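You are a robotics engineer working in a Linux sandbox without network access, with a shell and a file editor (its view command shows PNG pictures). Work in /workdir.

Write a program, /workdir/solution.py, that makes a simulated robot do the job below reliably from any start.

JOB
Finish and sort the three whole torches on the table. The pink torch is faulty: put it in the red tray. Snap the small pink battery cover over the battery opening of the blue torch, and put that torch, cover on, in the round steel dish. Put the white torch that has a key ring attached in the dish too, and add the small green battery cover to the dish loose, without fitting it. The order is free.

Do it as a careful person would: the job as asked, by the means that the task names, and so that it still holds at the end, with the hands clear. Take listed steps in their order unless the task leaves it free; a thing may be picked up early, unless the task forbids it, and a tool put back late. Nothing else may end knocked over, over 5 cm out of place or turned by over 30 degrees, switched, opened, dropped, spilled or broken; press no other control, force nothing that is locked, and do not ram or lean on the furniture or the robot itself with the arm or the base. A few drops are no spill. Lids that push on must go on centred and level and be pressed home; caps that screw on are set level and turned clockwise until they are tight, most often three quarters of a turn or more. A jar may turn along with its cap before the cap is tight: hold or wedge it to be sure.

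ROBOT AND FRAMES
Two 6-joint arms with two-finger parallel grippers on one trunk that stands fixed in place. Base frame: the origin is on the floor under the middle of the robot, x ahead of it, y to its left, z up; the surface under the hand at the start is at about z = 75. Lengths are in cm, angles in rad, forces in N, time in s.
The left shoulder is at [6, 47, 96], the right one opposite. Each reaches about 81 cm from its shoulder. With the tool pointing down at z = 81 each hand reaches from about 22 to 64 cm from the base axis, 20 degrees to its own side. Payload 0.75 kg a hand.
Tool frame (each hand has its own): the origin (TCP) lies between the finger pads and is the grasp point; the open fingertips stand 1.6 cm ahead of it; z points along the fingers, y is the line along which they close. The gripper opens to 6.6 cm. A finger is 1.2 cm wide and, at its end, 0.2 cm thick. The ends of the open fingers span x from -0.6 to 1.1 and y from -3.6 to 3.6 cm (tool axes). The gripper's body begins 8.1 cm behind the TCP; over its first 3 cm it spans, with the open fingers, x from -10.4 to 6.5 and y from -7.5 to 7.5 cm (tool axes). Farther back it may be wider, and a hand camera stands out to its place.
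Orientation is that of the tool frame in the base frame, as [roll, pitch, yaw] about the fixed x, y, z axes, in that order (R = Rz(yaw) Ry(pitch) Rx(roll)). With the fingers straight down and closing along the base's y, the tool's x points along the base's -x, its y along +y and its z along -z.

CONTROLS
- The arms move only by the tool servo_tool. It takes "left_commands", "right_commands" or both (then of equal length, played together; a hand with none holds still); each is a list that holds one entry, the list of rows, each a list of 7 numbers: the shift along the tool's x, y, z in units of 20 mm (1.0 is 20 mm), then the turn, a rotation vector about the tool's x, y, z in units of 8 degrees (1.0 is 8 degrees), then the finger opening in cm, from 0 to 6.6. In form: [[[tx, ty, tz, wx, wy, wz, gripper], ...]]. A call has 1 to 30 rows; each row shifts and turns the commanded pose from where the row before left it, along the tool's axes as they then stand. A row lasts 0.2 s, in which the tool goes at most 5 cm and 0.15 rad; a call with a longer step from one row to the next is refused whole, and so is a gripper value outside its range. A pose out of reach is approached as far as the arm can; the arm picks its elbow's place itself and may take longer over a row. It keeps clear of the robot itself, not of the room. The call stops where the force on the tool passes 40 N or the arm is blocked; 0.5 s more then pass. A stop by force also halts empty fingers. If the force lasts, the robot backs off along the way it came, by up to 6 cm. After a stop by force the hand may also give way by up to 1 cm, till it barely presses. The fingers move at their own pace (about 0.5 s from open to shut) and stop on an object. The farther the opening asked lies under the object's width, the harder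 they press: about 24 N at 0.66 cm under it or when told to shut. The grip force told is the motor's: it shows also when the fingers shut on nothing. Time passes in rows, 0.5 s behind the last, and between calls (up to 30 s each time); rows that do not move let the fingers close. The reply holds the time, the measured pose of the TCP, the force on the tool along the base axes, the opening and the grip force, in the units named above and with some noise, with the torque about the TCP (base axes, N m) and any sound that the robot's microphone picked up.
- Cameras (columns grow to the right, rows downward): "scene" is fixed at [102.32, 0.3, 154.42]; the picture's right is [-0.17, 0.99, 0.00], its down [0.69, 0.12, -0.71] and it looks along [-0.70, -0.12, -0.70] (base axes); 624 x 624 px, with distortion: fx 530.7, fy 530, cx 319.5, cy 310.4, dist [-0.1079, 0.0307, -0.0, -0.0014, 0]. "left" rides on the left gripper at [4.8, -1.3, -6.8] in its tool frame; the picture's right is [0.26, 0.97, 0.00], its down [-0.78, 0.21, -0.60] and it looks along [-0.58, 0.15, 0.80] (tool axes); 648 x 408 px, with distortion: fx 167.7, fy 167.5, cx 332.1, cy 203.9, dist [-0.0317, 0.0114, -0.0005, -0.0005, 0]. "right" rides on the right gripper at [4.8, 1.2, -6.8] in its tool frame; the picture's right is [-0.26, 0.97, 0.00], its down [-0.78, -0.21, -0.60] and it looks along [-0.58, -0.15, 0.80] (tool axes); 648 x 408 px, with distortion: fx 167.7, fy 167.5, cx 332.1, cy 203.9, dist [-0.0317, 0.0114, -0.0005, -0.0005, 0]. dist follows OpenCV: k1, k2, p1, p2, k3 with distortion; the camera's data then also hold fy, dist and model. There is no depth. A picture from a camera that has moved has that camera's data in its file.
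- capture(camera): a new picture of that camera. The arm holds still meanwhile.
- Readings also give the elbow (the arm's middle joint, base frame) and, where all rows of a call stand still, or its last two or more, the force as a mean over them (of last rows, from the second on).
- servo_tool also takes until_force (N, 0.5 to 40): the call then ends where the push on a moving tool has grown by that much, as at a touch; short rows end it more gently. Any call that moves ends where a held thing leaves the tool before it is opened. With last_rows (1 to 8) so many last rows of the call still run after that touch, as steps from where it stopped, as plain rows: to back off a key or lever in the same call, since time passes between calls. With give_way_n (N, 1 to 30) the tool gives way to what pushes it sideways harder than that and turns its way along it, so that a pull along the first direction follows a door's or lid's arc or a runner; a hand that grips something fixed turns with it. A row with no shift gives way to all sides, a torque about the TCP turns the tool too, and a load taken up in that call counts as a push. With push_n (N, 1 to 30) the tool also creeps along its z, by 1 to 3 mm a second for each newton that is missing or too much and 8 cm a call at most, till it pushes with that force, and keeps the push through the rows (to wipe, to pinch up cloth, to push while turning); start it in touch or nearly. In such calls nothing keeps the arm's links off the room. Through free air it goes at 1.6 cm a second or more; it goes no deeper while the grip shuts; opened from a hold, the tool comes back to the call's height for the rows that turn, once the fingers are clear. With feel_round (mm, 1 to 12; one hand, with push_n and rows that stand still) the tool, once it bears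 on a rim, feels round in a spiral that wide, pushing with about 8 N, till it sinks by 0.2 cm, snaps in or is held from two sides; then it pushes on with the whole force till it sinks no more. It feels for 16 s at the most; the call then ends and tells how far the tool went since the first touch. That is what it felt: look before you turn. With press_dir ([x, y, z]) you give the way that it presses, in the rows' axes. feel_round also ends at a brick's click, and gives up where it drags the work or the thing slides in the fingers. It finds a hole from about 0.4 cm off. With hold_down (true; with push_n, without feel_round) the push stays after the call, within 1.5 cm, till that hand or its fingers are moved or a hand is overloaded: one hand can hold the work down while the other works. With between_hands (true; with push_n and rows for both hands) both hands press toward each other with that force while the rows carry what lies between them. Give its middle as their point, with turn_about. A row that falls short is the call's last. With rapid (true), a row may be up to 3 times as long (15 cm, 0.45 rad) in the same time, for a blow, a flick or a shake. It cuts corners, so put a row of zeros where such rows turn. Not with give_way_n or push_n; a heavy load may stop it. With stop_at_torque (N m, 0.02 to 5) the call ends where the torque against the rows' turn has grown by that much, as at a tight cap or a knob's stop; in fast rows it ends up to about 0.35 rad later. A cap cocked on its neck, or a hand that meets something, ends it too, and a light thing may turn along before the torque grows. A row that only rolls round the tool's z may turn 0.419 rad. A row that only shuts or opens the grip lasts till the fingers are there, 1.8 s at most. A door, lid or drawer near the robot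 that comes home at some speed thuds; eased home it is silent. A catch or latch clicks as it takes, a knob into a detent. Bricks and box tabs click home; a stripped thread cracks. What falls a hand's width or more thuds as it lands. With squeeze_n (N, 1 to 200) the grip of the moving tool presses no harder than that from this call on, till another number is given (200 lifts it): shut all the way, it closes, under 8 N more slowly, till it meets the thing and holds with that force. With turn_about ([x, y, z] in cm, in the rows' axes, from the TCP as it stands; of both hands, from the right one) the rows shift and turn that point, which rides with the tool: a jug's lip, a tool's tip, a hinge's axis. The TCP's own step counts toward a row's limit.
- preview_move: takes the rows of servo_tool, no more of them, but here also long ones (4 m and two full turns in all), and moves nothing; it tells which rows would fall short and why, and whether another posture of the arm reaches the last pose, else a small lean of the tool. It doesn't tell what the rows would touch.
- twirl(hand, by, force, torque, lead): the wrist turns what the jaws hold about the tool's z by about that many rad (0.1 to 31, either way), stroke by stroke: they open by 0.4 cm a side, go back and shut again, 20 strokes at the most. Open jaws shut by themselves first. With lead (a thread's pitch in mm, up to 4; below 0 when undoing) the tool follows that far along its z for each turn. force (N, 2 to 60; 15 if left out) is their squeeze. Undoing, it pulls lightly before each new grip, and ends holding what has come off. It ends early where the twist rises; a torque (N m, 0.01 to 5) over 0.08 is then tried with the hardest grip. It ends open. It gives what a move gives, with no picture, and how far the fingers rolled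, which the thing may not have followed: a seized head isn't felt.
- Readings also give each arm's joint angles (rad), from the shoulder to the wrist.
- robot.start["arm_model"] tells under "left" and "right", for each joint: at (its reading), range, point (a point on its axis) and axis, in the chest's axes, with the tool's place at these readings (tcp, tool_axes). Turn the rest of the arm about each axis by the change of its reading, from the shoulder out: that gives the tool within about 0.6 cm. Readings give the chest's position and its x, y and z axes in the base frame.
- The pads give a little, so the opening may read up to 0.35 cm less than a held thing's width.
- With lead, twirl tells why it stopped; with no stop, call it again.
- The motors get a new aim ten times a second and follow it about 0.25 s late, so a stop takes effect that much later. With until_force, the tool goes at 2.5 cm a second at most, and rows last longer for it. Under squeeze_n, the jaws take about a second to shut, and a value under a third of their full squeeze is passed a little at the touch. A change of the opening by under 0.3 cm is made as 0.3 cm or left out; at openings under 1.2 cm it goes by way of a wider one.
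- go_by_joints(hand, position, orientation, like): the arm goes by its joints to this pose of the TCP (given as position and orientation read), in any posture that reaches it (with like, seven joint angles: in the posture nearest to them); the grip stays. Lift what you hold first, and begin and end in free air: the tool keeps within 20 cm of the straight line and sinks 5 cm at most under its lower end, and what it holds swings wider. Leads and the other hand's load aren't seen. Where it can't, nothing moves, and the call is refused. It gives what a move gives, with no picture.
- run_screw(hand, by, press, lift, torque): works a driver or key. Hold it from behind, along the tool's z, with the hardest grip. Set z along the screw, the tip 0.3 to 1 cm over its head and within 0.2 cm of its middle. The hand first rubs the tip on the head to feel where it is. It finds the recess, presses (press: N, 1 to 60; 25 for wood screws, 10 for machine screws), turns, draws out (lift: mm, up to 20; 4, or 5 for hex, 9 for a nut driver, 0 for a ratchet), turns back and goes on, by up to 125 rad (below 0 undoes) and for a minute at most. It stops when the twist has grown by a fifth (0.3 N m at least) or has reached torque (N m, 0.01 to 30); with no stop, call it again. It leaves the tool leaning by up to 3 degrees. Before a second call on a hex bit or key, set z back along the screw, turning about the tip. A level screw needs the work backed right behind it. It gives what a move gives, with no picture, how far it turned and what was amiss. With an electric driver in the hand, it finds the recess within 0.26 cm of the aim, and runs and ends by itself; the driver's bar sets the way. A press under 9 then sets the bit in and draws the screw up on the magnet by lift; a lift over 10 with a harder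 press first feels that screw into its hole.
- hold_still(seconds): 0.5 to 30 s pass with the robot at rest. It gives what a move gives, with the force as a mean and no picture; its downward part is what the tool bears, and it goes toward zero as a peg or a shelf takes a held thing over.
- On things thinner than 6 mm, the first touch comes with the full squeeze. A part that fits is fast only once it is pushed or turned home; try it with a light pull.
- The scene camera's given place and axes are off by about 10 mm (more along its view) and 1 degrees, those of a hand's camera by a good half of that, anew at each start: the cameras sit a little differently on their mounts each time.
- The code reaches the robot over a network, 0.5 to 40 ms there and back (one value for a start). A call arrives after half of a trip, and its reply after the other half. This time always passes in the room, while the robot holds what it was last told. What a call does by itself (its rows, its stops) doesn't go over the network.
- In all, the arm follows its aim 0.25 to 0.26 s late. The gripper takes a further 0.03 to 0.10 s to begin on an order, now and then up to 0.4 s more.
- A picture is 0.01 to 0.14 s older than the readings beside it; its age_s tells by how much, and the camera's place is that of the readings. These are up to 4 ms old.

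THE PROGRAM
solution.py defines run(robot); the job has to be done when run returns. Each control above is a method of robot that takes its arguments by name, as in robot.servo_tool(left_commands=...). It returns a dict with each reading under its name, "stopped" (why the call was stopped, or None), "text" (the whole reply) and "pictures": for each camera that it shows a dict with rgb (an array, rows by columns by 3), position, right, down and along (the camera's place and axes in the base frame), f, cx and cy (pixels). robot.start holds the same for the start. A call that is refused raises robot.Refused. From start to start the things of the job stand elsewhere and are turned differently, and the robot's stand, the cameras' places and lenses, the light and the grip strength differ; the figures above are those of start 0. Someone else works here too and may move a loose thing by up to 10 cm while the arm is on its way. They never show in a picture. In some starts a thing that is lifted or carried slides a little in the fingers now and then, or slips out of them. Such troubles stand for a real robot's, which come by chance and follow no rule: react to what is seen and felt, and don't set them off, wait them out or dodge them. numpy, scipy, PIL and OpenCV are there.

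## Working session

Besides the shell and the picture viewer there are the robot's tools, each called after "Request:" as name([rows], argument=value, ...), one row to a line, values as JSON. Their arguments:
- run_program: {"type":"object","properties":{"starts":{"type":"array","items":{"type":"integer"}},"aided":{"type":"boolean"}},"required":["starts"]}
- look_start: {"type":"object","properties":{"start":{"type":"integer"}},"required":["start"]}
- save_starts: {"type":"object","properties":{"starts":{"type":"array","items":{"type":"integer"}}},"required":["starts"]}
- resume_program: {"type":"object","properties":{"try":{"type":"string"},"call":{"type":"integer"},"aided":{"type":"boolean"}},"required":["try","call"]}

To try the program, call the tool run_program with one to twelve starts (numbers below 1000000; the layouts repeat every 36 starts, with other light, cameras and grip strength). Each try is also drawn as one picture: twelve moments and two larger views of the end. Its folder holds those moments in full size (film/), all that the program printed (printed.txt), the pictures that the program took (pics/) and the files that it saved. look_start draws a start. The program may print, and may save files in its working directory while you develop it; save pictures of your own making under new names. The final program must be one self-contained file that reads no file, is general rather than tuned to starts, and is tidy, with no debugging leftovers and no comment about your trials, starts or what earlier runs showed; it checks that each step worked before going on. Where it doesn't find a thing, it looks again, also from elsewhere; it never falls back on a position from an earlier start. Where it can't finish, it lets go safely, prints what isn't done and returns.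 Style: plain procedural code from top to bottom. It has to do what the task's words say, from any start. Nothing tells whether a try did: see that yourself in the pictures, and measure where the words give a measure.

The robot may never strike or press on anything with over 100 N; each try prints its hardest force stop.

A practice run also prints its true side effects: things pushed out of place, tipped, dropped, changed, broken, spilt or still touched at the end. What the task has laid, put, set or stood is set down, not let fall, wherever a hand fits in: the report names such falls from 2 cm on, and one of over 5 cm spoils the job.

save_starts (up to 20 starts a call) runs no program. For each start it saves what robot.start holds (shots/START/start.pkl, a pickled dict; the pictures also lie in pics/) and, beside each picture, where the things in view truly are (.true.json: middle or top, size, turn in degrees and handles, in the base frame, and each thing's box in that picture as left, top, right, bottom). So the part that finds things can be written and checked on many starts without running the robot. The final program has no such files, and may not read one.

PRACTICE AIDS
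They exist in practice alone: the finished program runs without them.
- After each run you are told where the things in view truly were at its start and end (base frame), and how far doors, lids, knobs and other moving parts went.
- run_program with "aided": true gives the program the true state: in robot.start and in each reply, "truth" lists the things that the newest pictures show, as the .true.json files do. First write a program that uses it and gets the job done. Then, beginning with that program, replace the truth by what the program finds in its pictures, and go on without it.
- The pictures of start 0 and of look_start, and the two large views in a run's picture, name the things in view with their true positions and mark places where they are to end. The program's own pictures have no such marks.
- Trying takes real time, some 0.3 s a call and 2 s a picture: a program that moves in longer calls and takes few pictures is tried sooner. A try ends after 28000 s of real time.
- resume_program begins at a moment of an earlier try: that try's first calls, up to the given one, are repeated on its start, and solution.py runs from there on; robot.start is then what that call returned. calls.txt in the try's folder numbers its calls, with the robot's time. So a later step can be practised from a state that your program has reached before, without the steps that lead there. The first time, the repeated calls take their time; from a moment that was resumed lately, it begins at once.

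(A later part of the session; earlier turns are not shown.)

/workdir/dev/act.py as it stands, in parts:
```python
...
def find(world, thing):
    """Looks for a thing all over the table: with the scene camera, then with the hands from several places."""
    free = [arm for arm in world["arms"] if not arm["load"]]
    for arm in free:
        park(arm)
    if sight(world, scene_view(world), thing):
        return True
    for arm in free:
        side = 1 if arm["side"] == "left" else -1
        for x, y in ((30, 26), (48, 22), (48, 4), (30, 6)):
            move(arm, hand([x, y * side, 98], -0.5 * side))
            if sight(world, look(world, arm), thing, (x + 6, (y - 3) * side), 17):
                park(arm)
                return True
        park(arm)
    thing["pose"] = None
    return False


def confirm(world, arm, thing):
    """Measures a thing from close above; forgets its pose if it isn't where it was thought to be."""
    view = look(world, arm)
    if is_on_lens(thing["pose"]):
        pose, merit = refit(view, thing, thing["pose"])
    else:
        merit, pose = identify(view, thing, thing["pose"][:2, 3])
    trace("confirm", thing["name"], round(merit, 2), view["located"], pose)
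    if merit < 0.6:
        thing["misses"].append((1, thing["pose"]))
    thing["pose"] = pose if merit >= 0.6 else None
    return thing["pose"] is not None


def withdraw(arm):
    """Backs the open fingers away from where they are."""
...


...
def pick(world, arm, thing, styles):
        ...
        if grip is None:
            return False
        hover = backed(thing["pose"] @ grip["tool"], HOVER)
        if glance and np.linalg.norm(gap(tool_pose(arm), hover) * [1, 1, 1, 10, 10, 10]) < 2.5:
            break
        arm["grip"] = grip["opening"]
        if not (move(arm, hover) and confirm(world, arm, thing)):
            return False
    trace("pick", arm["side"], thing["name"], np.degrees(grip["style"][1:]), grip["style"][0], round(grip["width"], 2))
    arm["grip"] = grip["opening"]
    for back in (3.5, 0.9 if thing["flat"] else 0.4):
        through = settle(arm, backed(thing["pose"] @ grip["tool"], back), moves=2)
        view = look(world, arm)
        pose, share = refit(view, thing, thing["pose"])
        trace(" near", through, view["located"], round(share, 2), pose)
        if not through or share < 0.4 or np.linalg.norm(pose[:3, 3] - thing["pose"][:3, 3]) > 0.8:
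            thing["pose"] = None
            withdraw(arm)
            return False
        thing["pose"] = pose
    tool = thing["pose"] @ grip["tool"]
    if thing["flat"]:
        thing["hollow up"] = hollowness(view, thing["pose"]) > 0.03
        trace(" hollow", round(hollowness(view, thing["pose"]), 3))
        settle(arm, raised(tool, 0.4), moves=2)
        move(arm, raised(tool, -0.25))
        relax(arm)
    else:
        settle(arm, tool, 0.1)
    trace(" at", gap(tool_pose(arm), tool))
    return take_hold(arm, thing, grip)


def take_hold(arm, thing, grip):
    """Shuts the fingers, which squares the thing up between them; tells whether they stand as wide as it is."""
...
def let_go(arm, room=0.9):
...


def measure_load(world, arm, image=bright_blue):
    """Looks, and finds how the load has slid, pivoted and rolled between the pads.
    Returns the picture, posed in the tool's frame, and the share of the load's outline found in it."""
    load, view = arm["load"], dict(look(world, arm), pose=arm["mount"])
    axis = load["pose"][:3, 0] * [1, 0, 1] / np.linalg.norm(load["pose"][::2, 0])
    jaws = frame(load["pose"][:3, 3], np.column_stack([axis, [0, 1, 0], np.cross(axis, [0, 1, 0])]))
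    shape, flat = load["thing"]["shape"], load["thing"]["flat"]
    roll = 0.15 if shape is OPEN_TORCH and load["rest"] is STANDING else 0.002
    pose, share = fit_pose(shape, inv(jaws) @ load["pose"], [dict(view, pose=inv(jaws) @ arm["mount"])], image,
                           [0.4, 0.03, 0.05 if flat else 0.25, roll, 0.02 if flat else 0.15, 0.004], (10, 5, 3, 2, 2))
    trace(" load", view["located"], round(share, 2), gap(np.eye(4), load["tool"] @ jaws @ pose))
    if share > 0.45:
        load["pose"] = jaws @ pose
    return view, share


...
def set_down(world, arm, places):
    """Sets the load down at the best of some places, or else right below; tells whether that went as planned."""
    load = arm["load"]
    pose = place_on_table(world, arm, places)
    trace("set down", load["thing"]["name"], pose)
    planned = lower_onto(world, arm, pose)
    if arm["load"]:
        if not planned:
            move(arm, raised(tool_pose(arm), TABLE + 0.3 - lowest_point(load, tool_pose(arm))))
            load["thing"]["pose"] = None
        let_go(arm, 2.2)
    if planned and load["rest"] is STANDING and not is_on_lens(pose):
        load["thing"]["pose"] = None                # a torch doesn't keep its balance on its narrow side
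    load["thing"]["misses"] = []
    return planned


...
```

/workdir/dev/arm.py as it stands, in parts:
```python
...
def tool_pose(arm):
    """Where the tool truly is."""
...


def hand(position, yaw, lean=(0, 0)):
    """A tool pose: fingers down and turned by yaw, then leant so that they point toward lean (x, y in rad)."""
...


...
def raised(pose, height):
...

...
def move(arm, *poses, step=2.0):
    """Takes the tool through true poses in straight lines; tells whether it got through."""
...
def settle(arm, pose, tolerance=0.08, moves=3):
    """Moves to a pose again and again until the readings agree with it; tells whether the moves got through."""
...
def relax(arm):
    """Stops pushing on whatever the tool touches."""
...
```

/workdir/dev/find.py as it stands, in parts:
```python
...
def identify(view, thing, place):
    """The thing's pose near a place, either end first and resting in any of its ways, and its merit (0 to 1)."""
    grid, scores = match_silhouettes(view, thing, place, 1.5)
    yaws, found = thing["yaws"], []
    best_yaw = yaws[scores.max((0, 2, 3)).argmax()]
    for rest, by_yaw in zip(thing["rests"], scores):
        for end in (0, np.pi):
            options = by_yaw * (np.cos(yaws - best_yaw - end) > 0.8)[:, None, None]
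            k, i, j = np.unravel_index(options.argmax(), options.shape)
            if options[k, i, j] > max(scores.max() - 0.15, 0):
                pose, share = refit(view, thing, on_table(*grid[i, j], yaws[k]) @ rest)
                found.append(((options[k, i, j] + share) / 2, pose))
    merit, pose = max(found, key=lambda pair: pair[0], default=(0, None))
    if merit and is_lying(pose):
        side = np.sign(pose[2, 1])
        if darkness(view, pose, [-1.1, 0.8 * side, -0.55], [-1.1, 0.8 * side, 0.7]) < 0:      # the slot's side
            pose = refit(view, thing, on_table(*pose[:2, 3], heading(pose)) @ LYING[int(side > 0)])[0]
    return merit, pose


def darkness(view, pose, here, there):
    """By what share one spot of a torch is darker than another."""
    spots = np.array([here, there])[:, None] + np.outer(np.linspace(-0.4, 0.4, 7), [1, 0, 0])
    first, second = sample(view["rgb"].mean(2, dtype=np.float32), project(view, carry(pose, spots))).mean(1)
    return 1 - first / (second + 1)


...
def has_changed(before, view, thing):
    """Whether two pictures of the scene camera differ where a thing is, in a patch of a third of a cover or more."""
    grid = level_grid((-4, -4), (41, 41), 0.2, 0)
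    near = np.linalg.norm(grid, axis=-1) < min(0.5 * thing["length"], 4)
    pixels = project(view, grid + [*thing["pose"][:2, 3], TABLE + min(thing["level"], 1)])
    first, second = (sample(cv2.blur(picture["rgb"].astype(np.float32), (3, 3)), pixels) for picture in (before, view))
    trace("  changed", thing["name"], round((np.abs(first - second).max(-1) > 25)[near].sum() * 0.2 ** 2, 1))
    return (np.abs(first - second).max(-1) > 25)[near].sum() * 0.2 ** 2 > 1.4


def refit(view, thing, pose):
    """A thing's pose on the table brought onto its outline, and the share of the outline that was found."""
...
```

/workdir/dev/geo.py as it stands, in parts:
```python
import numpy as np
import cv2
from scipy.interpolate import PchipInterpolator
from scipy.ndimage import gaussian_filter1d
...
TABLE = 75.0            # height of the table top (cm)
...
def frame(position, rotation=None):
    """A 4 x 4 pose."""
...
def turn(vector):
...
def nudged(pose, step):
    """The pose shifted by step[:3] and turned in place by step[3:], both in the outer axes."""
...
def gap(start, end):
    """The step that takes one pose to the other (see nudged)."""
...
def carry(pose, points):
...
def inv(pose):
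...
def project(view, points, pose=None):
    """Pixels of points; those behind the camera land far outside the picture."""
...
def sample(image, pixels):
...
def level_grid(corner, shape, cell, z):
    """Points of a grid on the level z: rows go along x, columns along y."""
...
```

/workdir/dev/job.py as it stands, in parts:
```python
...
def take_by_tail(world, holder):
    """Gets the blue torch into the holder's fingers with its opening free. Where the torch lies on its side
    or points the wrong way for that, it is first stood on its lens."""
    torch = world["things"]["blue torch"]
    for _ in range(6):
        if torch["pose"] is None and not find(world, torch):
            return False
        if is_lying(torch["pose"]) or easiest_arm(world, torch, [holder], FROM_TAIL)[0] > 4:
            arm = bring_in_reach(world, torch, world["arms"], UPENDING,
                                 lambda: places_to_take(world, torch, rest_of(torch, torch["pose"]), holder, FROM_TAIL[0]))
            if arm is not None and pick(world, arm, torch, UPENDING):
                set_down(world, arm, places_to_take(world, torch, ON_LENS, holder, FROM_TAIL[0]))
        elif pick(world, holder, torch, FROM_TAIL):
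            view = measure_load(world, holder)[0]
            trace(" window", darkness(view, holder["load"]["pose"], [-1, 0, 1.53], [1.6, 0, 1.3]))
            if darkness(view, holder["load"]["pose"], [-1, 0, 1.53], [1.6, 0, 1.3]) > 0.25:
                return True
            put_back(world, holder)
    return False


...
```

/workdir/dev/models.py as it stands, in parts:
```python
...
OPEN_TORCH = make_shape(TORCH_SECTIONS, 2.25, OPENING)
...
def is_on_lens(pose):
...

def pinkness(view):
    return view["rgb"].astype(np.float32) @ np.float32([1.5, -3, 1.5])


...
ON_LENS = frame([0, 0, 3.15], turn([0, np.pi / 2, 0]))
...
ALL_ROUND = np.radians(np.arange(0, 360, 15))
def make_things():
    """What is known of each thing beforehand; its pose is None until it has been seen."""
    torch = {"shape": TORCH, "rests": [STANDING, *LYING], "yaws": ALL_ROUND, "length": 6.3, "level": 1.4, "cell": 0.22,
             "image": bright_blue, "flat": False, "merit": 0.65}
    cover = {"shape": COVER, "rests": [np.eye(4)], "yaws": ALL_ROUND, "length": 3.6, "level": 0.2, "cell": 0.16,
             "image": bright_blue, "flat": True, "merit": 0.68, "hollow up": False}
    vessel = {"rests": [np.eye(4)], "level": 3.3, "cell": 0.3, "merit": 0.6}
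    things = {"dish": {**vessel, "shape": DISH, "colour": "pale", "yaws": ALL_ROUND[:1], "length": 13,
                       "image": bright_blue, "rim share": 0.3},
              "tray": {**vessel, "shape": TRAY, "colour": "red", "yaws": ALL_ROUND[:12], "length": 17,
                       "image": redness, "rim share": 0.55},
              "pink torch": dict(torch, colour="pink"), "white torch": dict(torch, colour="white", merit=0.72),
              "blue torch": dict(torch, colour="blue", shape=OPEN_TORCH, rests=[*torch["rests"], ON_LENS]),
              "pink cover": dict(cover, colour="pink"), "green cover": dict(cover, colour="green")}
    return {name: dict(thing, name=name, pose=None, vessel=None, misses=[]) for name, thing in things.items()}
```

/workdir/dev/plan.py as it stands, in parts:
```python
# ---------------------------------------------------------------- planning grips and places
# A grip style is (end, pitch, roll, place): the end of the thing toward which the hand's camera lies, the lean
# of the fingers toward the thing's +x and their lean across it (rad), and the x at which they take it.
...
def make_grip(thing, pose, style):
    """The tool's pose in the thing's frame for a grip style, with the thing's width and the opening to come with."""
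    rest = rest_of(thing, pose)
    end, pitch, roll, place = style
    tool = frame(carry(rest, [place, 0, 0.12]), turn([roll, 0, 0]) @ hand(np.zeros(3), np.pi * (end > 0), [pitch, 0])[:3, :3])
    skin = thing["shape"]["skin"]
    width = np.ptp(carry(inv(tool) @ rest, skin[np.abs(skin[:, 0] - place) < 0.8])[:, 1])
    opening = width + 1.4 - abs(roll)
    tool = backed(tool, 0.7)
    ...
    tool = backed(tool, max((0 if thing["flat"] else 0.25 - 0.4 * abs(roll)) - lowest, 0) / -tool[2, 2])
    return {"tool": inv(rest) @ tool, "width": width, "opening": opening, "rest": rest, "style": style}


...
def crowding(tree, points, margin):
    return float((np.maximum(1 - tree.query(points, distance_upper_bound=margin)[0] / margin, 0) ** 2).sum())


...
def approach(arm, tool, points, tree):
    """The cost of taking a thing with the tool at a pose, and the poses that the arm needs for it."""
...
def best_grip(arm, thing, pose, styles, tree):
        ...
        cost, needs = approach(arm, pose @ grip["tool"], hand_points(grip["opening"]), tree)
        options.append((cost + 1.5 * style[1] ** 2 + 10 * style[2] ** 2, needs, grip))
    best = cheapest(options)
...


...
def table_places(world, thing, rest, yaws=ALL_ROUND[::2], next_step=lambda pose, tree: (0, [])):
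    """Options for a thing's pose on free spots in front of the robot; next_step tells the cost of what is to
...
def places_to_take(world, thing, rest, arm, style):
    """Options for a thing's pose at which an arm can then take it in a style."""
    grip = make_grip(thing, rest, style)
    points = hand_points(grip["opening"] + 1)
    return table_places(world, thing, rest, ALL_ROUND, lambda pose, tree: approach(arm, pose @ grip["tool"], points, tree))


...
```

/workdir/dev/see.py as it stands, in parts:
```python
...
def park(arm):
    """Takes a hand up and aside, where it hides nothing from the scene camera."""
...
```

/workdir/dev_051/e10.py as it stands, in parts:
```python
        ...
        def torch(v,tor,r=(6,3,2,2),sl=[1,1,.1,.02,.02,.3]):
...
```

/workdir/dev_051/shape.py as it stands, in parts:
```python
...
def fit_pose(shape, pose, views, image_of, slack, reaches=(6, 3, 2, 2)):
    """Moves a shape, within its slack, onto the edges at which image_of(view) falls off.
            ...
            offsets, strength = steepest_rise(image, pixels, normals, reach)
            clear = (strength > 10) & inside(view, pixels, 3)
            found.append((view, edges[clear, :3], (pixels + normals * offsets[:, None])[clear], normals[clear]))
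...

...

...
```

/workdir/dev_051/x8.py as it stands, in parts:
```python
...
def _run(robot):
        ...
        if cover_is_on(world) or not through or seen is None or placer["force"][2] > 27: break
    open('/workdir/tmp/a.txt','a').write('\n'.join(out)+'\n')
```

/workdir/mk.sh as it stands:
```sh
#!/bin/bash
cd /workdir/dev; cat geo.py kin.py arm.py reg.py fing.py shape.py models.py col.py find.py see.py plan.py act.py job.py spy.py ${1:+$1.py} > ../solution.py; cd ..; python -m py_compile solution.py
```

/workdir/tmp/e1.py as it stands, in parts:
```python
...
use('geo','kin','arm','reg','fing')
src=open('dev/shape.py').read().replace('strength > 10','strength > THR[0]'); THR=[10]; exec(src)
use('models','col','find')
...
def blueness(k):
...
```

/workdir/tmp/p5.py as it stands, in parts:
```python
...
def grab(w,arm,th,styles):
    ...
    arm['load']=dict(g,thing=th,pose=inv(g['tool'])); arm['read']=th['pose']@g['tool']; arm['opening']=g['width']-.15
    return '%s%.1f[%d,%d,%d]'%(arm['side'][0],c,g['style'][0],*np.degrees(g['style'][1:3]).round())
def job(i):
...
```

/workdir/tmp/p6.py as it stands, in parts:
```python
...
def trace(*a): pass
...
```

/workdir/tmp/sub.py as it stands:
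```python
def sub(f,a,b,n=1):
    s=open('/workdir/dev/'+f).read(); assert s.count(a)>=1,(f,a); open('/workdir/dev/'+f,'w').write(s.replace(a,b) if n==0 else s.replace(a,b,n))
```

```bash
cd /workdir; cat > tmp/ed.py <<'EOF'
import sys; sys.path.insert(0,'/workdir/tmp')
from sub import sub
s=open('/workdir/dev/plan.py').read()
a=s.index('# A grip style'); b=s.index('HOVER =')
s=s[:a]+'''# A grip style is (bearing, pitch, roll, place): the way from the thing's +x in which the hand's camera lies, the
# lean of the fingers toward the thing's +x and toward its +y (all in degrees), and the x at which they take it.

BY_THE_HEAD = [(bearing, pitch, side * roll, place + 0.005 * abs(pitch))       # clear of the torch's button
               for bearing, place in ((0, 2.4), (180, 2.2)) for pitch in (0, 15, -15, 30, -30)
               for side, roll in [(1, 0), *product((1, -1), (8, 15, 21, 26, 30, 34, 38, 42))]]
BY_THE_EDGES = [*product((0, 180), (0, 12, -12, 24, -24), [0], [-0.2]),
                *product((90, -90), [0], (0, 26, -26), [0])]                   # by the ends, where a wall is near
FROM_TAIL = [(0, 40, 0, -1.1)]                   # leaves the battery opening free for the other hand
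FROM_SQUARE_END = [(180, -24, 0, -0.2)]          # faces that grip
UPENDING = [*product([0], (24, 32, 40), [0], [-1.1]), *product([180], (44, 52), [0], [-1.1])]     # onto the lens
OVERTURNING = [(180, -38, 0, 0.8)]               # a grip in which a cover can be stood on its round end
'''+s[b:]
open('/workdir/dev/plan.py','w').write(s)
sub('geo.py','import numpy as np\nimport cv2\n','from itertools import product\n\nimport cv2\nimport numpy as np\n')
sub('plan.py','''    end, pitch, roll, place = style
    tool = frame(carry(rest, [place, 0, 0.12]), turn([roll, 0, 0]) @ hand(np.zeros(3), np.pi * (end > 0), [pitch, 0])[:3, :3])
    skin = thing["shape"]["skin"]
    width = np.ptp(carry(inv(tool) @ rest, skin[np.abs(skin[:, 0] - place) < 0.8])[:, 1])
''','''    bearing, pitch, roll = np.radians(style[:3])
    middle = carry(rest, [style[3], 0.8 * roll * thing["flat"], 0.12])
    tool = frame(middle, turn([roll, 0, 0]) @ hand(np.zeros(3), bearing + np.pi, [pitch, 0])[:3, :3])
    skin = carry(inv(tool) @ rest, thing["shape"]["skin"])
    width = np.ptp(skin[np.abs(skin[:, 0]) < 0.8, 1])
''')
sub('plan.py','''    return {"tool": inv(rest) @ tool, "width": width, "opening": opening, "rest": rest, "style": style}''',
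'''    return {"tool": inv(rest) @ tool, "width": width, "opening": opening, "rest": rest, "style": style,
            "cost": 1.5 * pitch ** 2 + 10 * roll ** 2 + 2 * abs(np.sin(bearing))}''')
sub('plan.py','cost + 1.5 * style[1] ** 2 + 10 * style[2] ** 2, needs','cost + grip["cost"], needs')
sub('plan.py','''at which an arm can then take it in a style."""''','''at which an arm can then take it in a style, even if it turns a little."""''')
sub('plan.py','''    return table_places(world, thing, rest, ALL_ROUND, lambda pose, tree: approach(arm, pose @ grip["tool"], points, tree))
''','''
    def taking(pose, tree):
        costs, needs = zip(*(approach(arm, nudged(pose, [0, 0, 0, 0, 0, swing]) @ grip["tool"], points, tree)
                             for swing in (0, -0.4, 0.4)))
        return max(costs), sum(needs, [])

    return table_places(world, thing, rest, ALL_ROUND, taking)
''')
sub('act.py','np.degrees(grip["style"][1:]), grip["style"][0]','str(grip["style"])')
sub('shape.py','strength > 10','strength > 7')
sub('models.py','''def pinkness(view):''','''def blueness(view):
    red, _, blue = view["rgb"].astype(np.float32).transpose(2, 0, 1)
    return blue + 1.5 * np.maximum(blue - red, 0)


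def pinkness(view):''')
sub('models.py','''shape=OPEN_TORCH, rests=[*torch["rests"], ON_LENS]),''','''shape=OPEN_TORCH, image=blueness, rests=[*torch["rests"], ON_LENS]),''')
sub('find.py','''def darkness(view, pose, here, there):''','''def darkness(view, thing, pose, here, there):''')
sub('find.py','sample(view["rgb"].mean(2, dtype=np.float32), project(view, carry(pose, spots)))','sample(thing["image"](view), project(view, carry(pose, spots)))')
sub('find.py','darkness(view, pose, [-1.1','darkness(view, thing, pose, [-1.1')
sub('job.py','darkness(view, holder','darkness(view, torch, holder',0)
sub('act.py','def measure_load(world, arm, image=bright_blue):','def measure_load(world, arm, image=None):')
sub('act.py','''    axis = load["pose"][:3, 0] * [1, 0, 1] / np.linalg.norm(load["pose"][::2, 0])
''','''    axis = load["pose"][:3, int(abs(load["pose"][1, 0]) > 0.7)] * [1, 0, 1]
    axis /= np.linalg.norm(axis)
''')
sub('act.py','''    pose, share = fit_pose(shape, inv(jaws) @ load["pose"], [dict(view, pose=inv(jaws) @ arm["mount"])], image,
''','''    pose, share = fit_pose(shape, inv(jaws) @ load["pose"], [dict(view, pose=inv(jaws) @ arm["mount"])],
                           image or load["thing"]["image"],
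''')
sub('act.py','''    if is_on_lens(thing["pose"]):
        pose, merit = refit(view, thing, thing["pose"])
    else:
        merit, pose = identify(view, thing, thing["pose"][:2, 3])
    trace("confirm", thing["name"], round(merit, 2), view["located"], pose)
    if merit < 0.6:
        thing["misses"].append((1, thing["pose"]))
    thing["pose"] = pose if merit >= 0.6 else None
    return thing["pose"] is not None
''','''    if is_on_lens(thing["pose"]):
        pose, merit = refit(view, thing, thing["pose"])
        found = merit > 0.42
    else:
        merit, pose = identify(view, thing, thing["pose"][:2, 3])
        found = merit > 0.6
    trace("confirm", thing["name"], round(merit, 2), view["located"], pose)
    if not found:
        thing["misses"].append((1, thing["pose"]))
    thing["pose"] = pose if found else None
    return found
''')
sub('act.py','''        park(arm)
    thing["pose"] = None
    return False
''','''        park(arm)
    thing["pose"], thing["misses"] = None, [miss for miss in thing["misses"] if miss[0] < 1]
    return False
''')
sub('act.py','''        settle(arm, raised(tool, 0.4), moves=2)
        move(arm, raised(tool, -0.25))
        relax(arm)
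    else:
        settle(arm, tool, 0.1)
    trace(" at", gap(tool_pose(arm), tool))
    return take_hold(arm, thing, grip)
''','''        through = settle(arm, raised(tool, 0.4), moves=2) and move(arm, raised(tool, -0.25))
        relax(arm)
    else:
        through = settle(arm, tool, 0.1)
    trace(" at", gap(tool_pose(arm), tool))
    if not through:
        thing["pose"] = None
        withdraw(arm)
    return through and take_hold(arm, thing, grip)
''')
sub('act.py','''            load["thing"]["pose"] = None
        let_go(arm, 2.2)''','''            load["thing"]["pose"] = None
        move(arm, raised(tool_pose(arm), -0.2))
        relax(arm)
        let_go(arm, 2.2)''')
sub('find.py','''    """Whether two pictures of the scene camera differ where a thing is, in a patch of a third of a cover or more."""
    grid = level_grid((-4, -4), (41, 41), 0.2, 0)
    near = np.linalg.norm(grid, axis=-1) < min(0.5 * thing["length"], 4)
    pixels = project(view, grid + [*thing["pose"][:2, 3], TABLE + min(thing["level"], 1)])
''','''    """Whether two pictures of the scene camera differ where a thing is, in a patch of a third of a cover or more."""
    grid = level_grid((-6, -6), (61, 61), 0.2, 0)
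    near = np.linalg.norm(grid, axis=-1) < min(0.5 * thing["length"], 5.7)
    pixels = project(view, grid + [*thing["pose"][:2, 3], TABLE + thing["level"]])
''')
EOF
python tmp/ed.py; sed -i "s/\*np.degrees(g\['style'\]\[1:3\]).round()/*g['style'][1:3]/" tmp/p5.py; python tmp/p6.py; python tmp/p5.py | cut -c1-200
```

```text
3 | white 3.3 d7.11
10 | pc 4.6 d0.79
11 | white 3.3 d4.57
12 | white 3.3 d8.03
17 | white 3.3 d3.26
19 | white 5.2 d12.09
22 | blue 0.8 d0.85
26 | white 3.3 d5.34
27 | white 3.3 d1.99
29 | blue 7.3 d8.78
30 | blue 4.2 d9.48
32 | pc 5.2 d0.16
34 | white 3.3 d4.02
0 p:l0.1[0,0,0] g:r2.2[0,24,0] w:r1.8[0,0,21] | lay l0.3[180,0,0](40,8,45) up l3.8[0,32,0](32,-4,165) tail r1.1[0,40,0](30,-2,90) dish 4s
1 p:l0.8[0,-30,0] g:r0.3[180,0,0] w:r1.0[0,15,15] | tail r3.1[0,40,0](32,-8,90) dish 2s
2 p:l0.6[180,15,8] g:r0.2[0,0,0] w:r1.8[0,0,21] | up r1.2[180,44,0](32,-2,-60) tail r1.1[0,40,0](32,-2,90) dish 3s
3 p:l0.3[0,15,0] g:r0.4[180,0,0] w:r3.3[0,15,26] | up l1.0[0,24,0](38,-4,180) tail r1.1[0,40,0](32,-2,90) dish 3s
4 p:l0.1[180,0,0] g:r2.7[180,0,0] w:r1.8[0,0,21] | up r0.6[0,24,0](32,-2,-60) tail r1.1[0,40,0](32,-2,90) dish 3s
5 p:l1.3[180,-30,15] g:r0.2[180,-12,0] w:r0.3[0,0,8] | up l1.8[0,24,0](38,0,-165) tail r1.1[0,40,0](32,-8,90) dish 3s
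6 p:l0.6[0,30,0] g:r0.2[0,0,0] w:r1.0[0,15,15] | lay l0.4[180,0,0](40,8,45) up l0.4[0,24,0](32,-8,165) tail r1.1[0,40,0](32,-8,90) dish 5s
7 p:l0.7[180,15,8] g:r0.2[0,0,0] w:r0.4[0,0,8] | lay r0.3[180,0,0](40,-4,0) up r1.3[0,24,0](38,2,-165) tail r1.1[0,40,0](40,6,105) dish 3s
8 p:l0.3[0,0,0] g:r0.3[180,0,0] w:r0.4[0,0,8] | lay l0.4[180,-15,0](34,12,75) up l0.4[0,24,0](32,-2,165) tail r1.1[0,40,0](30,-14,105) dish 4s
9 p:l0.1[0,0,0] g:r0.2[0,12,0] w:r1.4[0,0,15] | tail r1.3[0,40,0](32,-4,90) dish 2s
10 p:l0.1[180,0,0] g:r0.3[0,12,0] w:r1.8[0,0,21] | up l0.8[0,24,0](38,2,-165) tail r1.1[0,40,0](32,-12,90) dish 3s
11 p:l0.9[180,30,8] g:r0.1[0,0,0] w:r3.3[0,15,26] | up r0.5[0,24,0](32,-2,-60) tail r1.1[0,40,0](32,-2,90) dish 3s
12 p:l0.5[0,-15,0] g:r0.4[180,-12,0] w:r3.3[0,15,26] | up r0.8[0,24,0](32,-2,-60) tail r1.1[0,40,0](32,-2,90) dish 3s
13 p:l1.4[180,15,15] g:r0.5[180,-12,0] w:r1.0[0,15,15] | up r1.2[180,44,0](28,4,-60) tail r1.1[0,40,0](32,-8,90) dish 3s
14 p:l3.1[180,30,-21] g:r0.6[180,24,0] w:r1.4[0,0,15] | lay r0.3[180,0,0](30,-2,120) up r0.8[0,24,0](40,-2,-90) tail r1.1[0,40,0](32,-4,90) dish 5s
15 p:l0.4[0,-15,0] g:r2.7[180,0,0] w:r1.0[0,15,15] | tail r1.1[0,40,0](32,-8,90) dish 2s
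16 p:l0.3[180,0,0] g:r0.2[180,0,0] w:r1.8[0,0,21] | up l0.7[0,24,0](38,0,-165) tail r1.1[0,40,0](32,-2,90) dish 3s
17 p:l0.8[180,-30,0] g:r0.2[180,0,0] w:r3.3[0,15,26] | up r0.8[0,24,0](32,-2,-60) tail r1.1[0,40,0](32,-2,90) dish 3s
18 p:l0.5[180,-15,8] g:r0.3[0,0,0] w:r0.4[0,0,8] | tail r1.2[0,40,0](32,-4,90) dish 2s
19 p:l0.3[0,0,0] g:r0.2[180,0,0] w:r5.2[0,0,38] | up l1.5[0,24,0](38,-8,165) tail r1.1[0,40,0](32,-2,90) dish 3s
20 p:l0.4[180,15,0] g:r2.3[0,24,0] w:r1.8[0,0,21] | up l0.8[0,24,0](38,2,-165) tail r1.1[0,40,0](32,-2,90) dish 3s
21 p:l0.5[180,0,8] g:r1.9[0,-24,0] w:r1.8[0,0,21] | up l1.2[180,44,0](38,0,-165) tail r1.1[0,40,0](32,-2,90) dish 3s
22 p:l2.6[0,15,-26] g:r0.3[0,0,0] w:r1.0[0,15,15] | up r1.4[0,24,0](28,-4,-60) tail r1.1[0,40,0](32,-8,90) dish 3s
23 p:l1.1[180,30,0] g:r0.1[180,0,0] w:r1.4[0,0,15] | up l1.3[0,24,0](38,-4,180) tail r1.1[0,40,0](32,-4,90) dish 3s
24 p:l1.4[180,30,8] g:r0.5[0,12,0] w:r0.7[0,0,8] | up l0.7[0,24,0](38,-2,180) tail r1.1[0,40,0](30,0,90) dish 3s
25 p:l0.9[180,30,8] g:r0.4[0,0,0] w:r0.4[0,0,8] | lay r0.4[0,0,0](32,-18,-90) up r0.4[0,24,0](36,0,-165) tail r1.1[0,40,0](32,-4,90) dish 5s
26 p:l0.7[0,-30,0] g:r0.3[0,0,0] w:r3.3[0,15,26] | lay l0.4[0,0,0](30,6,105) up r0.6[0,24,0](40,-2,-90) tail r1.1[0,40,0](32,-2,90) dish 5s
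27 p:l3.6[0,-30,-26] g:r0.4[180,0,0] w:r3.3[0,15,26] | up r0.6[0,24,0](32,-2,-60) tail r1.1[0,40,0](32,-2,90) dish 3s
28 p:l0.3[180,0,0] g:r0.3[0,0,0] w:r1.4[0,0,15] | up r0.5[0,24,0](32,-4,-60) tail r1.0[0,40,0](32,-4,90) dish 3s
29 p:l0.4[0,0,0] g:r0.4[180,0,0] w:r0.3[0,0,8] | tail r1.1[0,40,0](32,-10,90) dish 2s
30 p:l1.2[180,15,15] g:r0.3[0,0,0] w:r1.8[0,0,21] | lay l4.2[180,30,-21](40,-4,0) up r0.6[0,24,0](38,0,-75) tail r1.1[0,40,0](32,-2,90) dish 4s
31 p:l0.9[0,30,8] g:r0.3[180,-12,0] w:r0.3[0,0,8] | lay r0.5[180,-15,0](40,-10,-30) up r0.5[0,24,0](38,0,-165) tail r1.1[0,40,0](32,-10,90) dish 4s
32 p:l0.3[0,-15,0] g:r0.1[0,0,0] w:r1.0[0,15,15] | up r1.8[0,24,0](28,-10,-60) tail r1.0[0,40,0](34,-10,90) dish 3s
33 p:l2.1[0,-15,-21] g:r0.4[0,0,0] w:r0.4[0,0,8] | lay l0.6[0,0,8](38,8,75) up r0.6[0,24,0](36,0,-165) tail r1.1[0,40,0](32,-4,90) dish 4s
34 p:l2.1[180,30,15] g:r0.3[180,0,0] w:r3.3[0,15,26] | lay r0.5[180,0,0](32,-2,120) up r0.8[0,24,0](40,-2,-90) tail r1.1[0,40,0](32,-6,90) dish 5s
35 p:l0.4[180,0,8] g:r0.2[180,0,0] w:r1.8[0,0,21] | lay l0.4[0,0,0](40,4,45) up r0.5[0,24,0](32,0,-165) tail r1.1[0,40,0](32,-2,90) dish 5s
```

```bash
cd /workdir; cat > tmp/ed.py <<'EOF'
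import sys; sys.path.insert(0,'/workdir/tmp')
from sub import sub
sub('plan.py','''    return float((np.maximum(1 - tree.query(points, distance_upper_bound=margin)[0] / margin, 0) ** 2).sum())
''','''    """The cost of points that come within a margin of the obstacles; the closest one counts most."""
    closeness = np.maximum(1 - tree.query(points, distance_upper_bound=margin)[0] / margin, 0)
    return float((closeness ** 2).sum() + 12 * closeness.max() ** 3)
''')
EOF
python tmp/ed.py; python tmp/p6.py;  python tmp/p5.py | grep -E "NO|STUCK|None|RELAY"; ./mk.sh
```

```text
3 | white 3.3 d7.11
10 | pc 4.7 d0.79
11 | white 3.3 d4.57
12 | white 3.3 d8.03
17 | white 3.3 d3.26
19 | white 5.2 d12.09
22 | blue 0.8 d0.85
26 | white 3.3 d5.34
27 | white 3.3 d1.99
29 | blue 7.3 d8.78
30 | blue 4.2 d9.48
32 | pc 12.2 d0.16
34 | white 3.3 d4.02
```

Request:
run_program(starts=[10,32,9,6])

```text
start 10: the program ran to its end; ended at 537 s after 227 calls; force stops 1, the hardest at 40 N; side effects: none; picture: runs/053_start10/film.png
truly, at the start (base frame, cm): torch middle [48.9, 16.7, 76.5], turned -113.0 degrees; red reject tray middle [28.2, 13.0, 76.7], turned -1.0 degrees; covered torch middle [40.4, 4.0, 76.5], turned -76.0 degrees; steel parts dish middle [44.2, -8.5, 76.7], turned -82.0 degrees; battery cover middle [26.5, -7.7, 75.2], turned -135.0 degrees; torch middle [64.9, -22.9, 76.2], turned -69.0 degrees; battery cover middle [35.0, 10.0, 75.2], turned 90.0 degrees; light module middle [58.1, -1.9, 75.5], turned -96.0 degrees; mating upper half middle [57.0, 13.8, 75.7], turned 41.0 degrees; light module middle [62.0, -5.9, 75.5], turned -80.0 degrees; light module middle [58.4, 3.9, 75.7], turned -131.0 degrees; press lever middle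 [53.9, 51.2, 100.2], turned to -0.0 degrees (shut 0.0, open 100.0); lower shell middle [58.5, 9.9, 75.7], turned 71.0 degrees; light module middle [62.3, -0.5, 75.7], turned 59.0 degrees; light module middle [61.6, 2.3, 75.7], turned -106.0 degrees; light module middle [67.7, -10.7, 75.7], turned -17.0 degrees
truly, at the end (base frame, cm): torch middle [31.3, 13.6, 76.6], turned -77.0 degrees; red reject tray middle [29.2, 13.7, 76.7], turned -11.0 degrees; covered torch middle [40.4, 4.0, 76.5], turned -76.0 degrees; steel parts dish middle [44.2, -8.5, 76.7], turned -82.0 degrees; battery cover middle [44.1, -7.8, 75.6], turned -157.0 degrees; torch middle [43.6, -6.7, 76.9], turned 30.0 degrees; microfibre cloth middle [29.8, -66.3, 75.3], its own corners [[40.7, -76.5, 75.3], [40.2, -56.0, 75.3], [19.6, -56.5, 75.3], [20.1, -76.9, 75.4]], 100% lying open; index card middle [51.0, -57.0, 75.1], turned 90.0 degrees; battery cover middle [34.8, 6.7, 75.2], turned 54.0 degrees; hair tie middle [66.7, -36.2, 81.1], turned 90.0 degrees; tuck box lid middle [67.0, -37.0, 80.4], turned to -0.0 degrees (shut 0.0, open 150.0); mating upper half middle [57.0, 13.8, 75.7], turned 41.0 degrees
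truly, parts that move: press lever turns from 0 (shut) to 100 (open) degrees: -0 at the start, -0 to -0 on the way, -0 at the end; tuck box lid turns from 0 (shut) to 150 (open) degrees: -0 at the start, -0 to -0 on the way, -0 at the end; screwdriver direction slider slides from 0 (shut) to 7 (open) mm: 0 at the start, 0 to 0 on the way, 0 at the end; press ram slides from 0 (shut) to 52 (open) mm: -0 at the start, -0 to -0 on the way, -0 at the end; torch button slides from 0 (shut) to 1 (open) mm: -0 at the start, -0 to -0 on the way, -0 at the end
Not done: the pink cover is not on the blue torch.
Not done: the blue torch is not in the dish.

start 32: the program ran to its end; ended at 483 s after 199 calls; force stops 0; side effects: none; picture: runs/053_start32/film.png
truly, at the start (base frame, cm): torch middle [44.4, 4.6, 76.5], turned 70.0 degrees; red reject tray middle [27.5, 3.7, 76.7], turned -174.0 degrees; covered torch middle [24.3, -16.4, 76.5], turned -108.0 degrees; steel parts dish middle [44.3, -20.6, 76.7], turned 179.0 degrees; battery cover middle [30.4, -38.9, 75.2], turned -106.0 degrees; torch middle [64.9, -32.9, 76.2], turned -69.0 degrees; battery cover middle [35.0, 0.0, 75.2], turned 90.0 degrees; mating upper half middle [57.0, 3.8, 75.7], turned 41.0 degrees; lower shell middle [58.5, -0.1, 75.7], turned 71.0 degrees; light module middle [58.4, -6.1, 75.7], turned -131.0 degrees; light module middle [58.1, -12.0, 75.5], turned -96.0 degrees; light module middle [61.6, -7.7, 75.7], turned -106.0 degrees; hair tie middle [66.7, -46.2, 81.1], turned 90.0 degrees; mating upper half middle [63.0, -0.7, 75.7], turned -166.0 degrees; light module middle [62.3, -10.5, 75.7], turned 59.0 degrees; mating upper half middle [64.1, -3.7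, 75.9], turned 112.0 degrees
truly, at the end (base frame, cm): torch middle [26.8, 4.6, 76.9], turned 119.0 degrees; red reject tray middle [27.5, 3.7, 76.7], turned -174.0 degrees; covered torch middle [24.3, -16.4, 76.5], turned -108.0 degrees; steel parts dish middle [44.3, -20.6, 76.7], turned 179.0 degrees; battery cover middle [44.3, -20.6, 75.6], turned -128.0 degrees; torch middle [42.7, -18.5, 76.8], turned -126.0 degrees; screw jar middle [46.0, 56.0, 78.0], turned 90.0 degrees; hair tie middle [66.7, -46.2, 81.1], turned 90.0 degrees; index card middle [51.0, -67.0, 75.1], turned 90.0 degrees; tuck box lid middle [67.0, -47.0, 80.4], turned to -0.0 degrees (shut 0.0, open 150.0)
truly, parts that move: press ram slides from 0 (shut) to 52 (open) mm: -0 at the start, -0 to -0 on the way, -0 at the end; tuck box lid turns from 0 (shut) to 150 (open) degrees: -0 at the start, -0 to -0 on the way, -0 at the end; screwdriver direction slider slides from 0 (shut) to 7 (open) mm: 0 at the start, 0 to 0 on the way, 0 at the end; screwdriver run key slides from 0 (shut) to 2 (open) mm: -0 at the start, -0 to -0 on the way, -0 at the end; press lever turns from 0 (shut) to 100 (open) degrees: -0 at the start, -0 to -0 on the way, -0 at the end; torch button slides from 0 (shut) to 1 (open) mm: -0 at the start, -0 to -0 on the way, -0 at the end
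Not done: the pink cover is not on the blue torch.
Not done: the blue torch is not in the dish.

start 9: the program ran to its end; ended at 1244 s after 626 calls; force stops 0; side effects: none; picture: runs/053_start9/film.png
truly, at the start (base frame, cm): torch middle [43.5, 10.0, 76.5], turned 60.0 degrees; red reject tray middle [38.0, 25.3, 76.7], turned 36.0 degrees; covered torch middle [36.8, -16.9, 76.5], turned 109.0 degrees; steel parts dish middle [50.3, -19.1, 76.7], turned -76.0 degrees; battery cover middle [26.9, -25.1, 75.2], turned -110.0 degrees; torch middle [64.9, -27.9, 76.2], turned -69.0 degrees; battery cover middle [35.0, 5.0, 75.2], turned 90.0 degrees; mating upper half middle [57.0, 8.8, 75.7], turned 41.0 degrees; lower shell middle [58.5, 4.9, 75.7], turned 71.0 degrees; light module middle [58.4, -1.1, 75.7], turned -131.0 degrees; mating upper half middle [63.0, 4.4, 75.7], turned -166.0 degrees; light module middle [58.1, -6.9, 75.5], turned -96.0 degrees; press lever middle [53.9, 46.2, 100.2], turned to -0.0 degrees (shut 0.0, open 100.0); light module middle [61.6, -2.7, 75.7], turned -106.0 degrees; mating upper half middle [64.9, 8.5, 75.5], turned 161.0 degrees; mating upper half middle [64.1, 1.4, 75.9], turned 112.0 degrees
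truly, at the end (base frame, cm): torch middle [36.2, 24.1, 76.6], turned 119.0 degrees; red reject tray middle [38.0, 25.3, 76.7], turned 36.0 degrees; covered torch middle [50.6, -20.4, 76.7], turned 56.0 degrees; steel parts dish middle [50.3, -19.1, 76.7], turned -76.0 degrees; torch middle [48.5, -17.2, 76.6], turned -130.0 degrees; press ram middle [59.0, 42.0, 91.0], slid to -0.0 (shut 0.0, open 5.2); battery cover middle [48.5, -20.2, 76.9], turned 56.0 degrees; microfibre cloth middle [29.8, -71.3, 75.3], its own corners [[40.7, -81.5, 75.3], [40.2, -61.0, 75.3], [19.6, -61.5, 75.3], [20.1, -81.9, 75.4]], 100% lying open; index card middle [51.0, -62.0, 75.1], turned 90.0 degrees; hair tie middle [66.7, -41.2, 81.1], turned 90.0 degrees; tuck box lid middle [67.0, -42.0, 80.4], turned to -0.0 degrees (shut 0.0, open 150.0)
truly, parts that move: press lever turns from 0 (shut) to 100 (open) degrees: -0 at the start, -0 to -0 on the way, -0 at the end; press ram slides from 0 (shut) to 52 (open) mm: -0 at the start, -0 to -0 on the way, -0 at the end; screwdriver direction slider slides from 0 (shut) to 7 (open) mm: 0 at the start, 0 to 0 on the way, 0 at the end; screwdriver run key slides from 0 (shut) to 2 (open) mm: -0 at the start, -0 to -0 on the way, -0 at the end; tuck box lid turns from 0 (shut) to 150 (open) degrees: -0 at the start, -0 to -0 on the way, -0 at the end; torch button slides from 0 (shut) to 1 (open) mm: -0 at the start, -0 to -0 on the way, -0 at the end; module switch slides from 0 (shut) to 0 (open) mm: -0 at the start, -0 to -0 on the way, -0 at the end

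start 6: the program ran to its end; ended at 591 s after 338 calls; force stops 0; side effects: none; picture: runs/053_start6/film.png
truly, at the start (base frame, cm): torch middle [42.4, -2.0, 76.5], turned -31.0 degrees; red reject tray middle [39.8, 24.6, 76.7], turned -28.0 degrees; covered torch middle [26.7, 1.2, 76.5], turned -16.0 degrees; steel parts dish middle [50.5, -24.6, 76.7], turned 79.0 degrees; battery cover middle [38.0, -17.8, 75.2], turned -100.0 degrees; torch middle [65.0, -32.9, 76.2], turned -69.0 degrees; battery cover middle [35.0, 0.0, 75.2], turned 90.0 degrees; mating upper half middle [57.0, 3.8, 75.7], turned 41.0 degrees; lower shell middle [58.5, -0.1, 75.7], turned 71.0 degrees; light module middle [58.4, -6.1, 75.7], turned -131.0 degrees; press lever middle [53.9, 41.2, 100.2], turned to -0.0 degrees (shut 0.0, open 100.0); press ram middle [59.0, 37.0, 91.0], slid to -0.0 (shut 0.0, open 5.2); mating upper half middle [63.0, -0.6, 75.7], turned -166.0 degrees; mating upper half middle [64.9, 3.5, 75.5], turned 161.0 degrees; light module middle [58.1, -11.9, 75.5], turned -96.0 degrees; light module middle [61.6, -7.7, 75.7], turned -106.0 degrees
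truly, at the end (base frame, cm): torch middle [39.9, 23.4, 76.6], turned -1.0 degrees; red reject tray middle [39.8, 24.6, 76.7], turned -28.0 degrees; covered torch middle [51.9, -26.8, 76.9], turned 41.0 degrees; steel parts dish middle [50.5, -24.6, 76.7], turned 79.0 degrees; battery cover middle [50.6, -25.1, 75.6], turned -160.0 degrees; torch middle [50.2, -23.6, 76.7], turned -168.0 degrees; press lever middle [53.9, 41.2, 100.2], turned to -0.0 degrees (shut 0.0, open 100.0); press ram middle [59.0, 37.0, 91.0], slid to -0.0 (shut 0.0, open 5.2); battery cover middle [51.5, -27.4, 78.8], turned 43.0 degrees; hair tie middle [66.7, -46.2, 81.1], turned 90.0 degrees
truly, parts that move: press lever turns from 0 (shut) to 100 (open) degrees: -0 at the start, -0 to -0 on the way, -0 at the end; press ram slides from 0 (shut) to 52 (open) mm: -0 at the start, -0 to -0 on the way, -0 at the end; screwdriver direction slider slides from 0 (shut) to 7 (open) mm: 0 at the start, 0 to 0 on the way, 0 at the end; screwdriver run key slides from 0 (shut) to 2 (open) mm: -0 at the start, -0 to -0 on the way, -0 at the end; tuck box lid turns from 0 (shut) to 150 (open) degrees: -0 at the start, -0 to -0 on the way, -0 at the end; torch button slides from 0 (shut) to 1 (open) mm: -0 at the start, -0 to -0 on the way, -0 at the end
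```

```bash
cd /workdir; cat > tmp/t.sh <<'EOF'
#!/bin/bash
# compact trace: t.sh RUN [from [to]]
awk -v a=${2:-0} -v b=${3:-9999} '$1>=a && $1<=b || $1!~/^[0-9]/' runs/$1/trace.txt | grep -v -E '^[0-9]+ +(T \[|down|near True True 0.[6-9]|near True True 1|load (True|False) 0.[6-9]|changed |stands|calibrate| ?at |press|cover (0.[5-9]|1.0)|sight [a-z]+( [a-z]+)?$)' | sed 's/(the readings.*//; s/; the commanded.*//' | cut -c1-${W:-130}
EOF
tmp/t.sh 053_start10 112 175; echo; tmp/t.sh 053_start32 27 28; tmp/t.sh 053_start32 100 160
```

```text
113 confirm pink cover 0.9 True <[34.88  9.69 74.99] [-0.  0. 90.]>
113 pick left pink cover (90, 0, 26, 0) 3.6
119  hollow 0.0
124  shut 0.0 3.6 [ 0.09  0.    0.09 -0.    0.4  -0.  ]
129   sight blue torch 0.79 <[40.19  3.72 76.5 ] [ -1.   7. -77.]>
129   sight pink cover 0.92 <[34.04  8.64 75.  ] [-0.  0. 82.]>
129 SORTED blue torch False False
129 reach pink cover 16.9 10.7
132 confirm pink cover 0.66 True <[34.08  8.57 75.  ] [ 0. -0. 80.]>
132 pick left pink cover (0, 0, 0, -0.2) 1.27
134  near True True 0.51 <[34.08  8.59 75.  ] [ 0. -1. 80.]>
137  near True True 0.51 <[34.05  8.57 75.01] [ 0.  0. 80.]>
137  hollow 0.0
142  shut 0.26 1.27 [ 0.19 -0.    0.36  0.    0.3  -0.  ]
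147   sight tray 0.83 <[29.87 13.13 75.  ] [ -0.  -2. 170.]>
147   sight pink torch 0.63 <[31.07 13.59 76.2 ] [-97.  -0. -75.]>
147   sight blue torch 0.79 <[40.2   3.71 76.5 ] [ -1.   7. -77.]>
147   sight pink cover 0.82 <[35.98  8.56 75.  ] [  0.  -0. -83.]>
147 SORTED blue torch False False
147 reach pink cover 100.0 18.9
150 confirm pink cover 0.66 True <[36.45  8.55 75.  ] [ 0. -0. 83.]>
153 confirm pink cover 0.92 True <[36.01  8.48 75.01] [ 1. -0. 95.]>
156 confirm pink cover 0.64 True <[36.48  8.52 75.  ] [ 0. -0. 82.]>
156 pick left pink cover (90, 0, 0, 0) 3.6
159  near True True 0.46 <[36.81  8.99 75.  ] [ 0. -0. 81.]>
162  near True True 0.23 <[36.75  8.07 75.  ] [  0.  -0. 111.]>
166   sight blue torch 0.79 <[40.2   3.71 76.5 ] [ -1.   7. -77.]>
166   sight pink cover 0.82 <[35.99  8.57 75.  ] [  0.  -0. -83.]>
166 SORTED blue torch False False
166 reach pink cover 100.0 18.9
169 confirm pink cover 0.63 True <[36.39  8.52 75.  ] [ 0.  0. 83.]>
172 confirm pink cover 0.92 True <[36.02  8.47 75.  ] [ 0. -0. 96.]>
175 confirm pink cover 0.64 True <[36.48  8.52 75.  ] [ 0. -0. 82.]>
175 pick left pink cover (90, 0, 0, 0) 3.6

27 map 7
28   sight dish 0.91 <[ 44.62 -20.52  75.01] [-0.  1.  1.]>
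28   sight tray 0.86 <[27.69  3.76 75.  ] [0. 1. 6.]>
28   sight pink torch 0.9 <[44.6  4.7 76.5] [-0.  7. 71.]>
28   sight white torch 0.84 <[ 65.23 -32.77  76.2 ] [-97.  -0. -68.]>
28   sight blue torch 0.87 <[ 24.55 -16.39  76.5 ] [  -1.    7. -108.]>
28   sight pink cover 0.94 <[35.25  0.05 75.  ] [-1.  0. 90.]>
28   sight green cover 0.92 <[ 30.69 -38.79  75.  ] [   1.    1. -107.]>
28 reach pink torch 0.3 0.3
110   sight dish 0.87 <[ 44.62 -20.52  75.01] [-0.  1.  1.]>
110   sight white torch 0.72 <[ 42.47 -18.67  76.2 ] [ -97.    0. -123.]>
110   sight green cover 0.59 <[ 44.72 -20.18  75.  ] [-0.  0. 48.]>
110 SORTED white torch True True
110 reach pink cover 27.0 9.7
113 confirm pink cover 0.7 True <[35.26  0.09 74.99] [ 0.  0. 91.]>
113 pick left pink cover (90, 0, 0, 0) 3.6
116  near True True 0.48 <[35.25  0.03 75.  ] [-0.  0. 89.]>
119  near True True 0.3 <[35.58  0.02 75.  ] [ 0.  0. 97.]>
123   sight blue torch 0.87 <[ 24.55 -16.39  76.5 ] [  -1.    7. -108.]>
123   sight pink cover 0.94 <[35.25  0.05 75.  ] [-1.  0. 90.]>
123 SORTED blue torch False False
123 reach pink cover 27.0 9.8
126 confirm pink cover 0.57 True <[35.56 -0.01 74.99] [ -0.  -0. -87.]>
129   sight blue torch 0.87 <[ 24.55 -16.39  76.5 ] [  -1.    7. -108.]>
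129   sight pink cover 0.94 <[35.24  0.05 75.  ] [-1.  0. 90.]>
129 SORTED blue torch False False
129 reach pink cover 26.9 9.7
132 confirm pink cover 0.68 True <[35.26  0.1  74.99] [ 0.  0. 91.]>
132 pick left pink cover (90, 0, 0, 0) 3.6
135  near True True 0.47 <[35.25  0.04 74.99] [-0.  0. 90.]>
138  near True True 0.38 <[35.29  0.07 74.99] [ 0.  0. 91.]>
142   sight blue torch 0.87 <[ 24.54 -16.39  76.5 ] [  -1.    7. -108.]>
142   sight pink cover 0.94 <[35.25  0.05 75.  ] [-1.  0. 90.]>
142 SORTED blue torch False False
142 reach pink cover 26.9 9.7
145 confirm pink cover 0.63 True <[35.27  0.01 74.99] [ -0.  -0. -95.]>
145 pick left pink cover (-90, 0, 0, 0) 3.6
151  near True True 0.28 <[35.29  0.42 74.99] [  0.  -0. -89.]>
155   sight blue torch 0.87 <[ 24.55 -16.39  76.5 ] [  -1.    7. -108.]>
155   sight pink cover 0.94 <[35.25  0.05 75.  ] [-1.  0. 90.]>
155 SORTED blue torch False False
155 reach pink cover 26.9 9.7
158 confirm pink cover 0.68 True <[35.26  0.1  74.99] [ 0.  0. 91.]>
158 pick left pink cover (90, 0, 0, 0) 3.6
```

```bash
cd /workdir; awk '$1>=113 && $1<=124' runs/053_start10/trace.txt; python tmp/v.py 053_start10 4 113:330,170,200 116:330,170,200 119:330,170,200 129:410,350,120; cp tmp/m.png tmp/m1.png; python tmp/v.py 053_start32 4 113:330,170,200 116:330,170,200 119:330,170,200 123:340,350,120; python -c "
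import cv2,numpy as np
cv2.imwrite('tmp/m.png',np.vstack([cv2.imread('tmp/m1.png'),cv2.imread('tmp/m.png')]))"; python tmp/l.py 053_start10 left 119 125
```

```text
113 confirm pink cover 0.9 True <[34.88  9.69 74.99] [-0.  0. 90.]>
113 pick left pink cover (90, 0, 26, 0) 3.6
116  near True True 1.0 <[34.89  9.7  75.  ] [-0.  0. 90.]>
119  near True True 0.97 <[34.87  9.69 75.  ] [-0.  0. 90.]>
119  hollow 0.0
123  at [-0.11  0.07 -0.04  0.1   0.4  -0.1 ]
124  shut 0.0 3.6 [ 0.09  0.    0.09 -0.    0.4  -0.  ]
119 capture
120 servo 5 4.546214394481474 [35.6, 9.22, 76.84] [-177.  -24. -180.] [6.4, -5.8, -2.2] 4.51 0.0 []
121 servo 5 4.546214394481474 [35.42, 9.3, 76.66] [-177.  -25. -179.] [-1.7, 0.6, -3.9] 4.51 0.0 []
122 servo 5 4.546214394481474 [35.54, 9.14, 76.53] [-176.  -24. -180.] [-3.7, 3.9, -1.3] 4.51 0.0 []
123 servo 5 4.546214394481474 [35.56, 9.16, 76.52] [-177.  -24. -180.] [1.1, -0.5, -3.2] 4.51 0.0 []
124 servo 3 0.0 [35.55, 9.18, 76.55] [-177.  -24. -180.] [11.7, -10.9, -2.1] 0.0 25.8 []
125 servo 3 0.9 [35.48, 9.21, 76.58] [-177.  -24. -180.] [-5.6, 5.7, -1.3] 0.99 0.1 []
```

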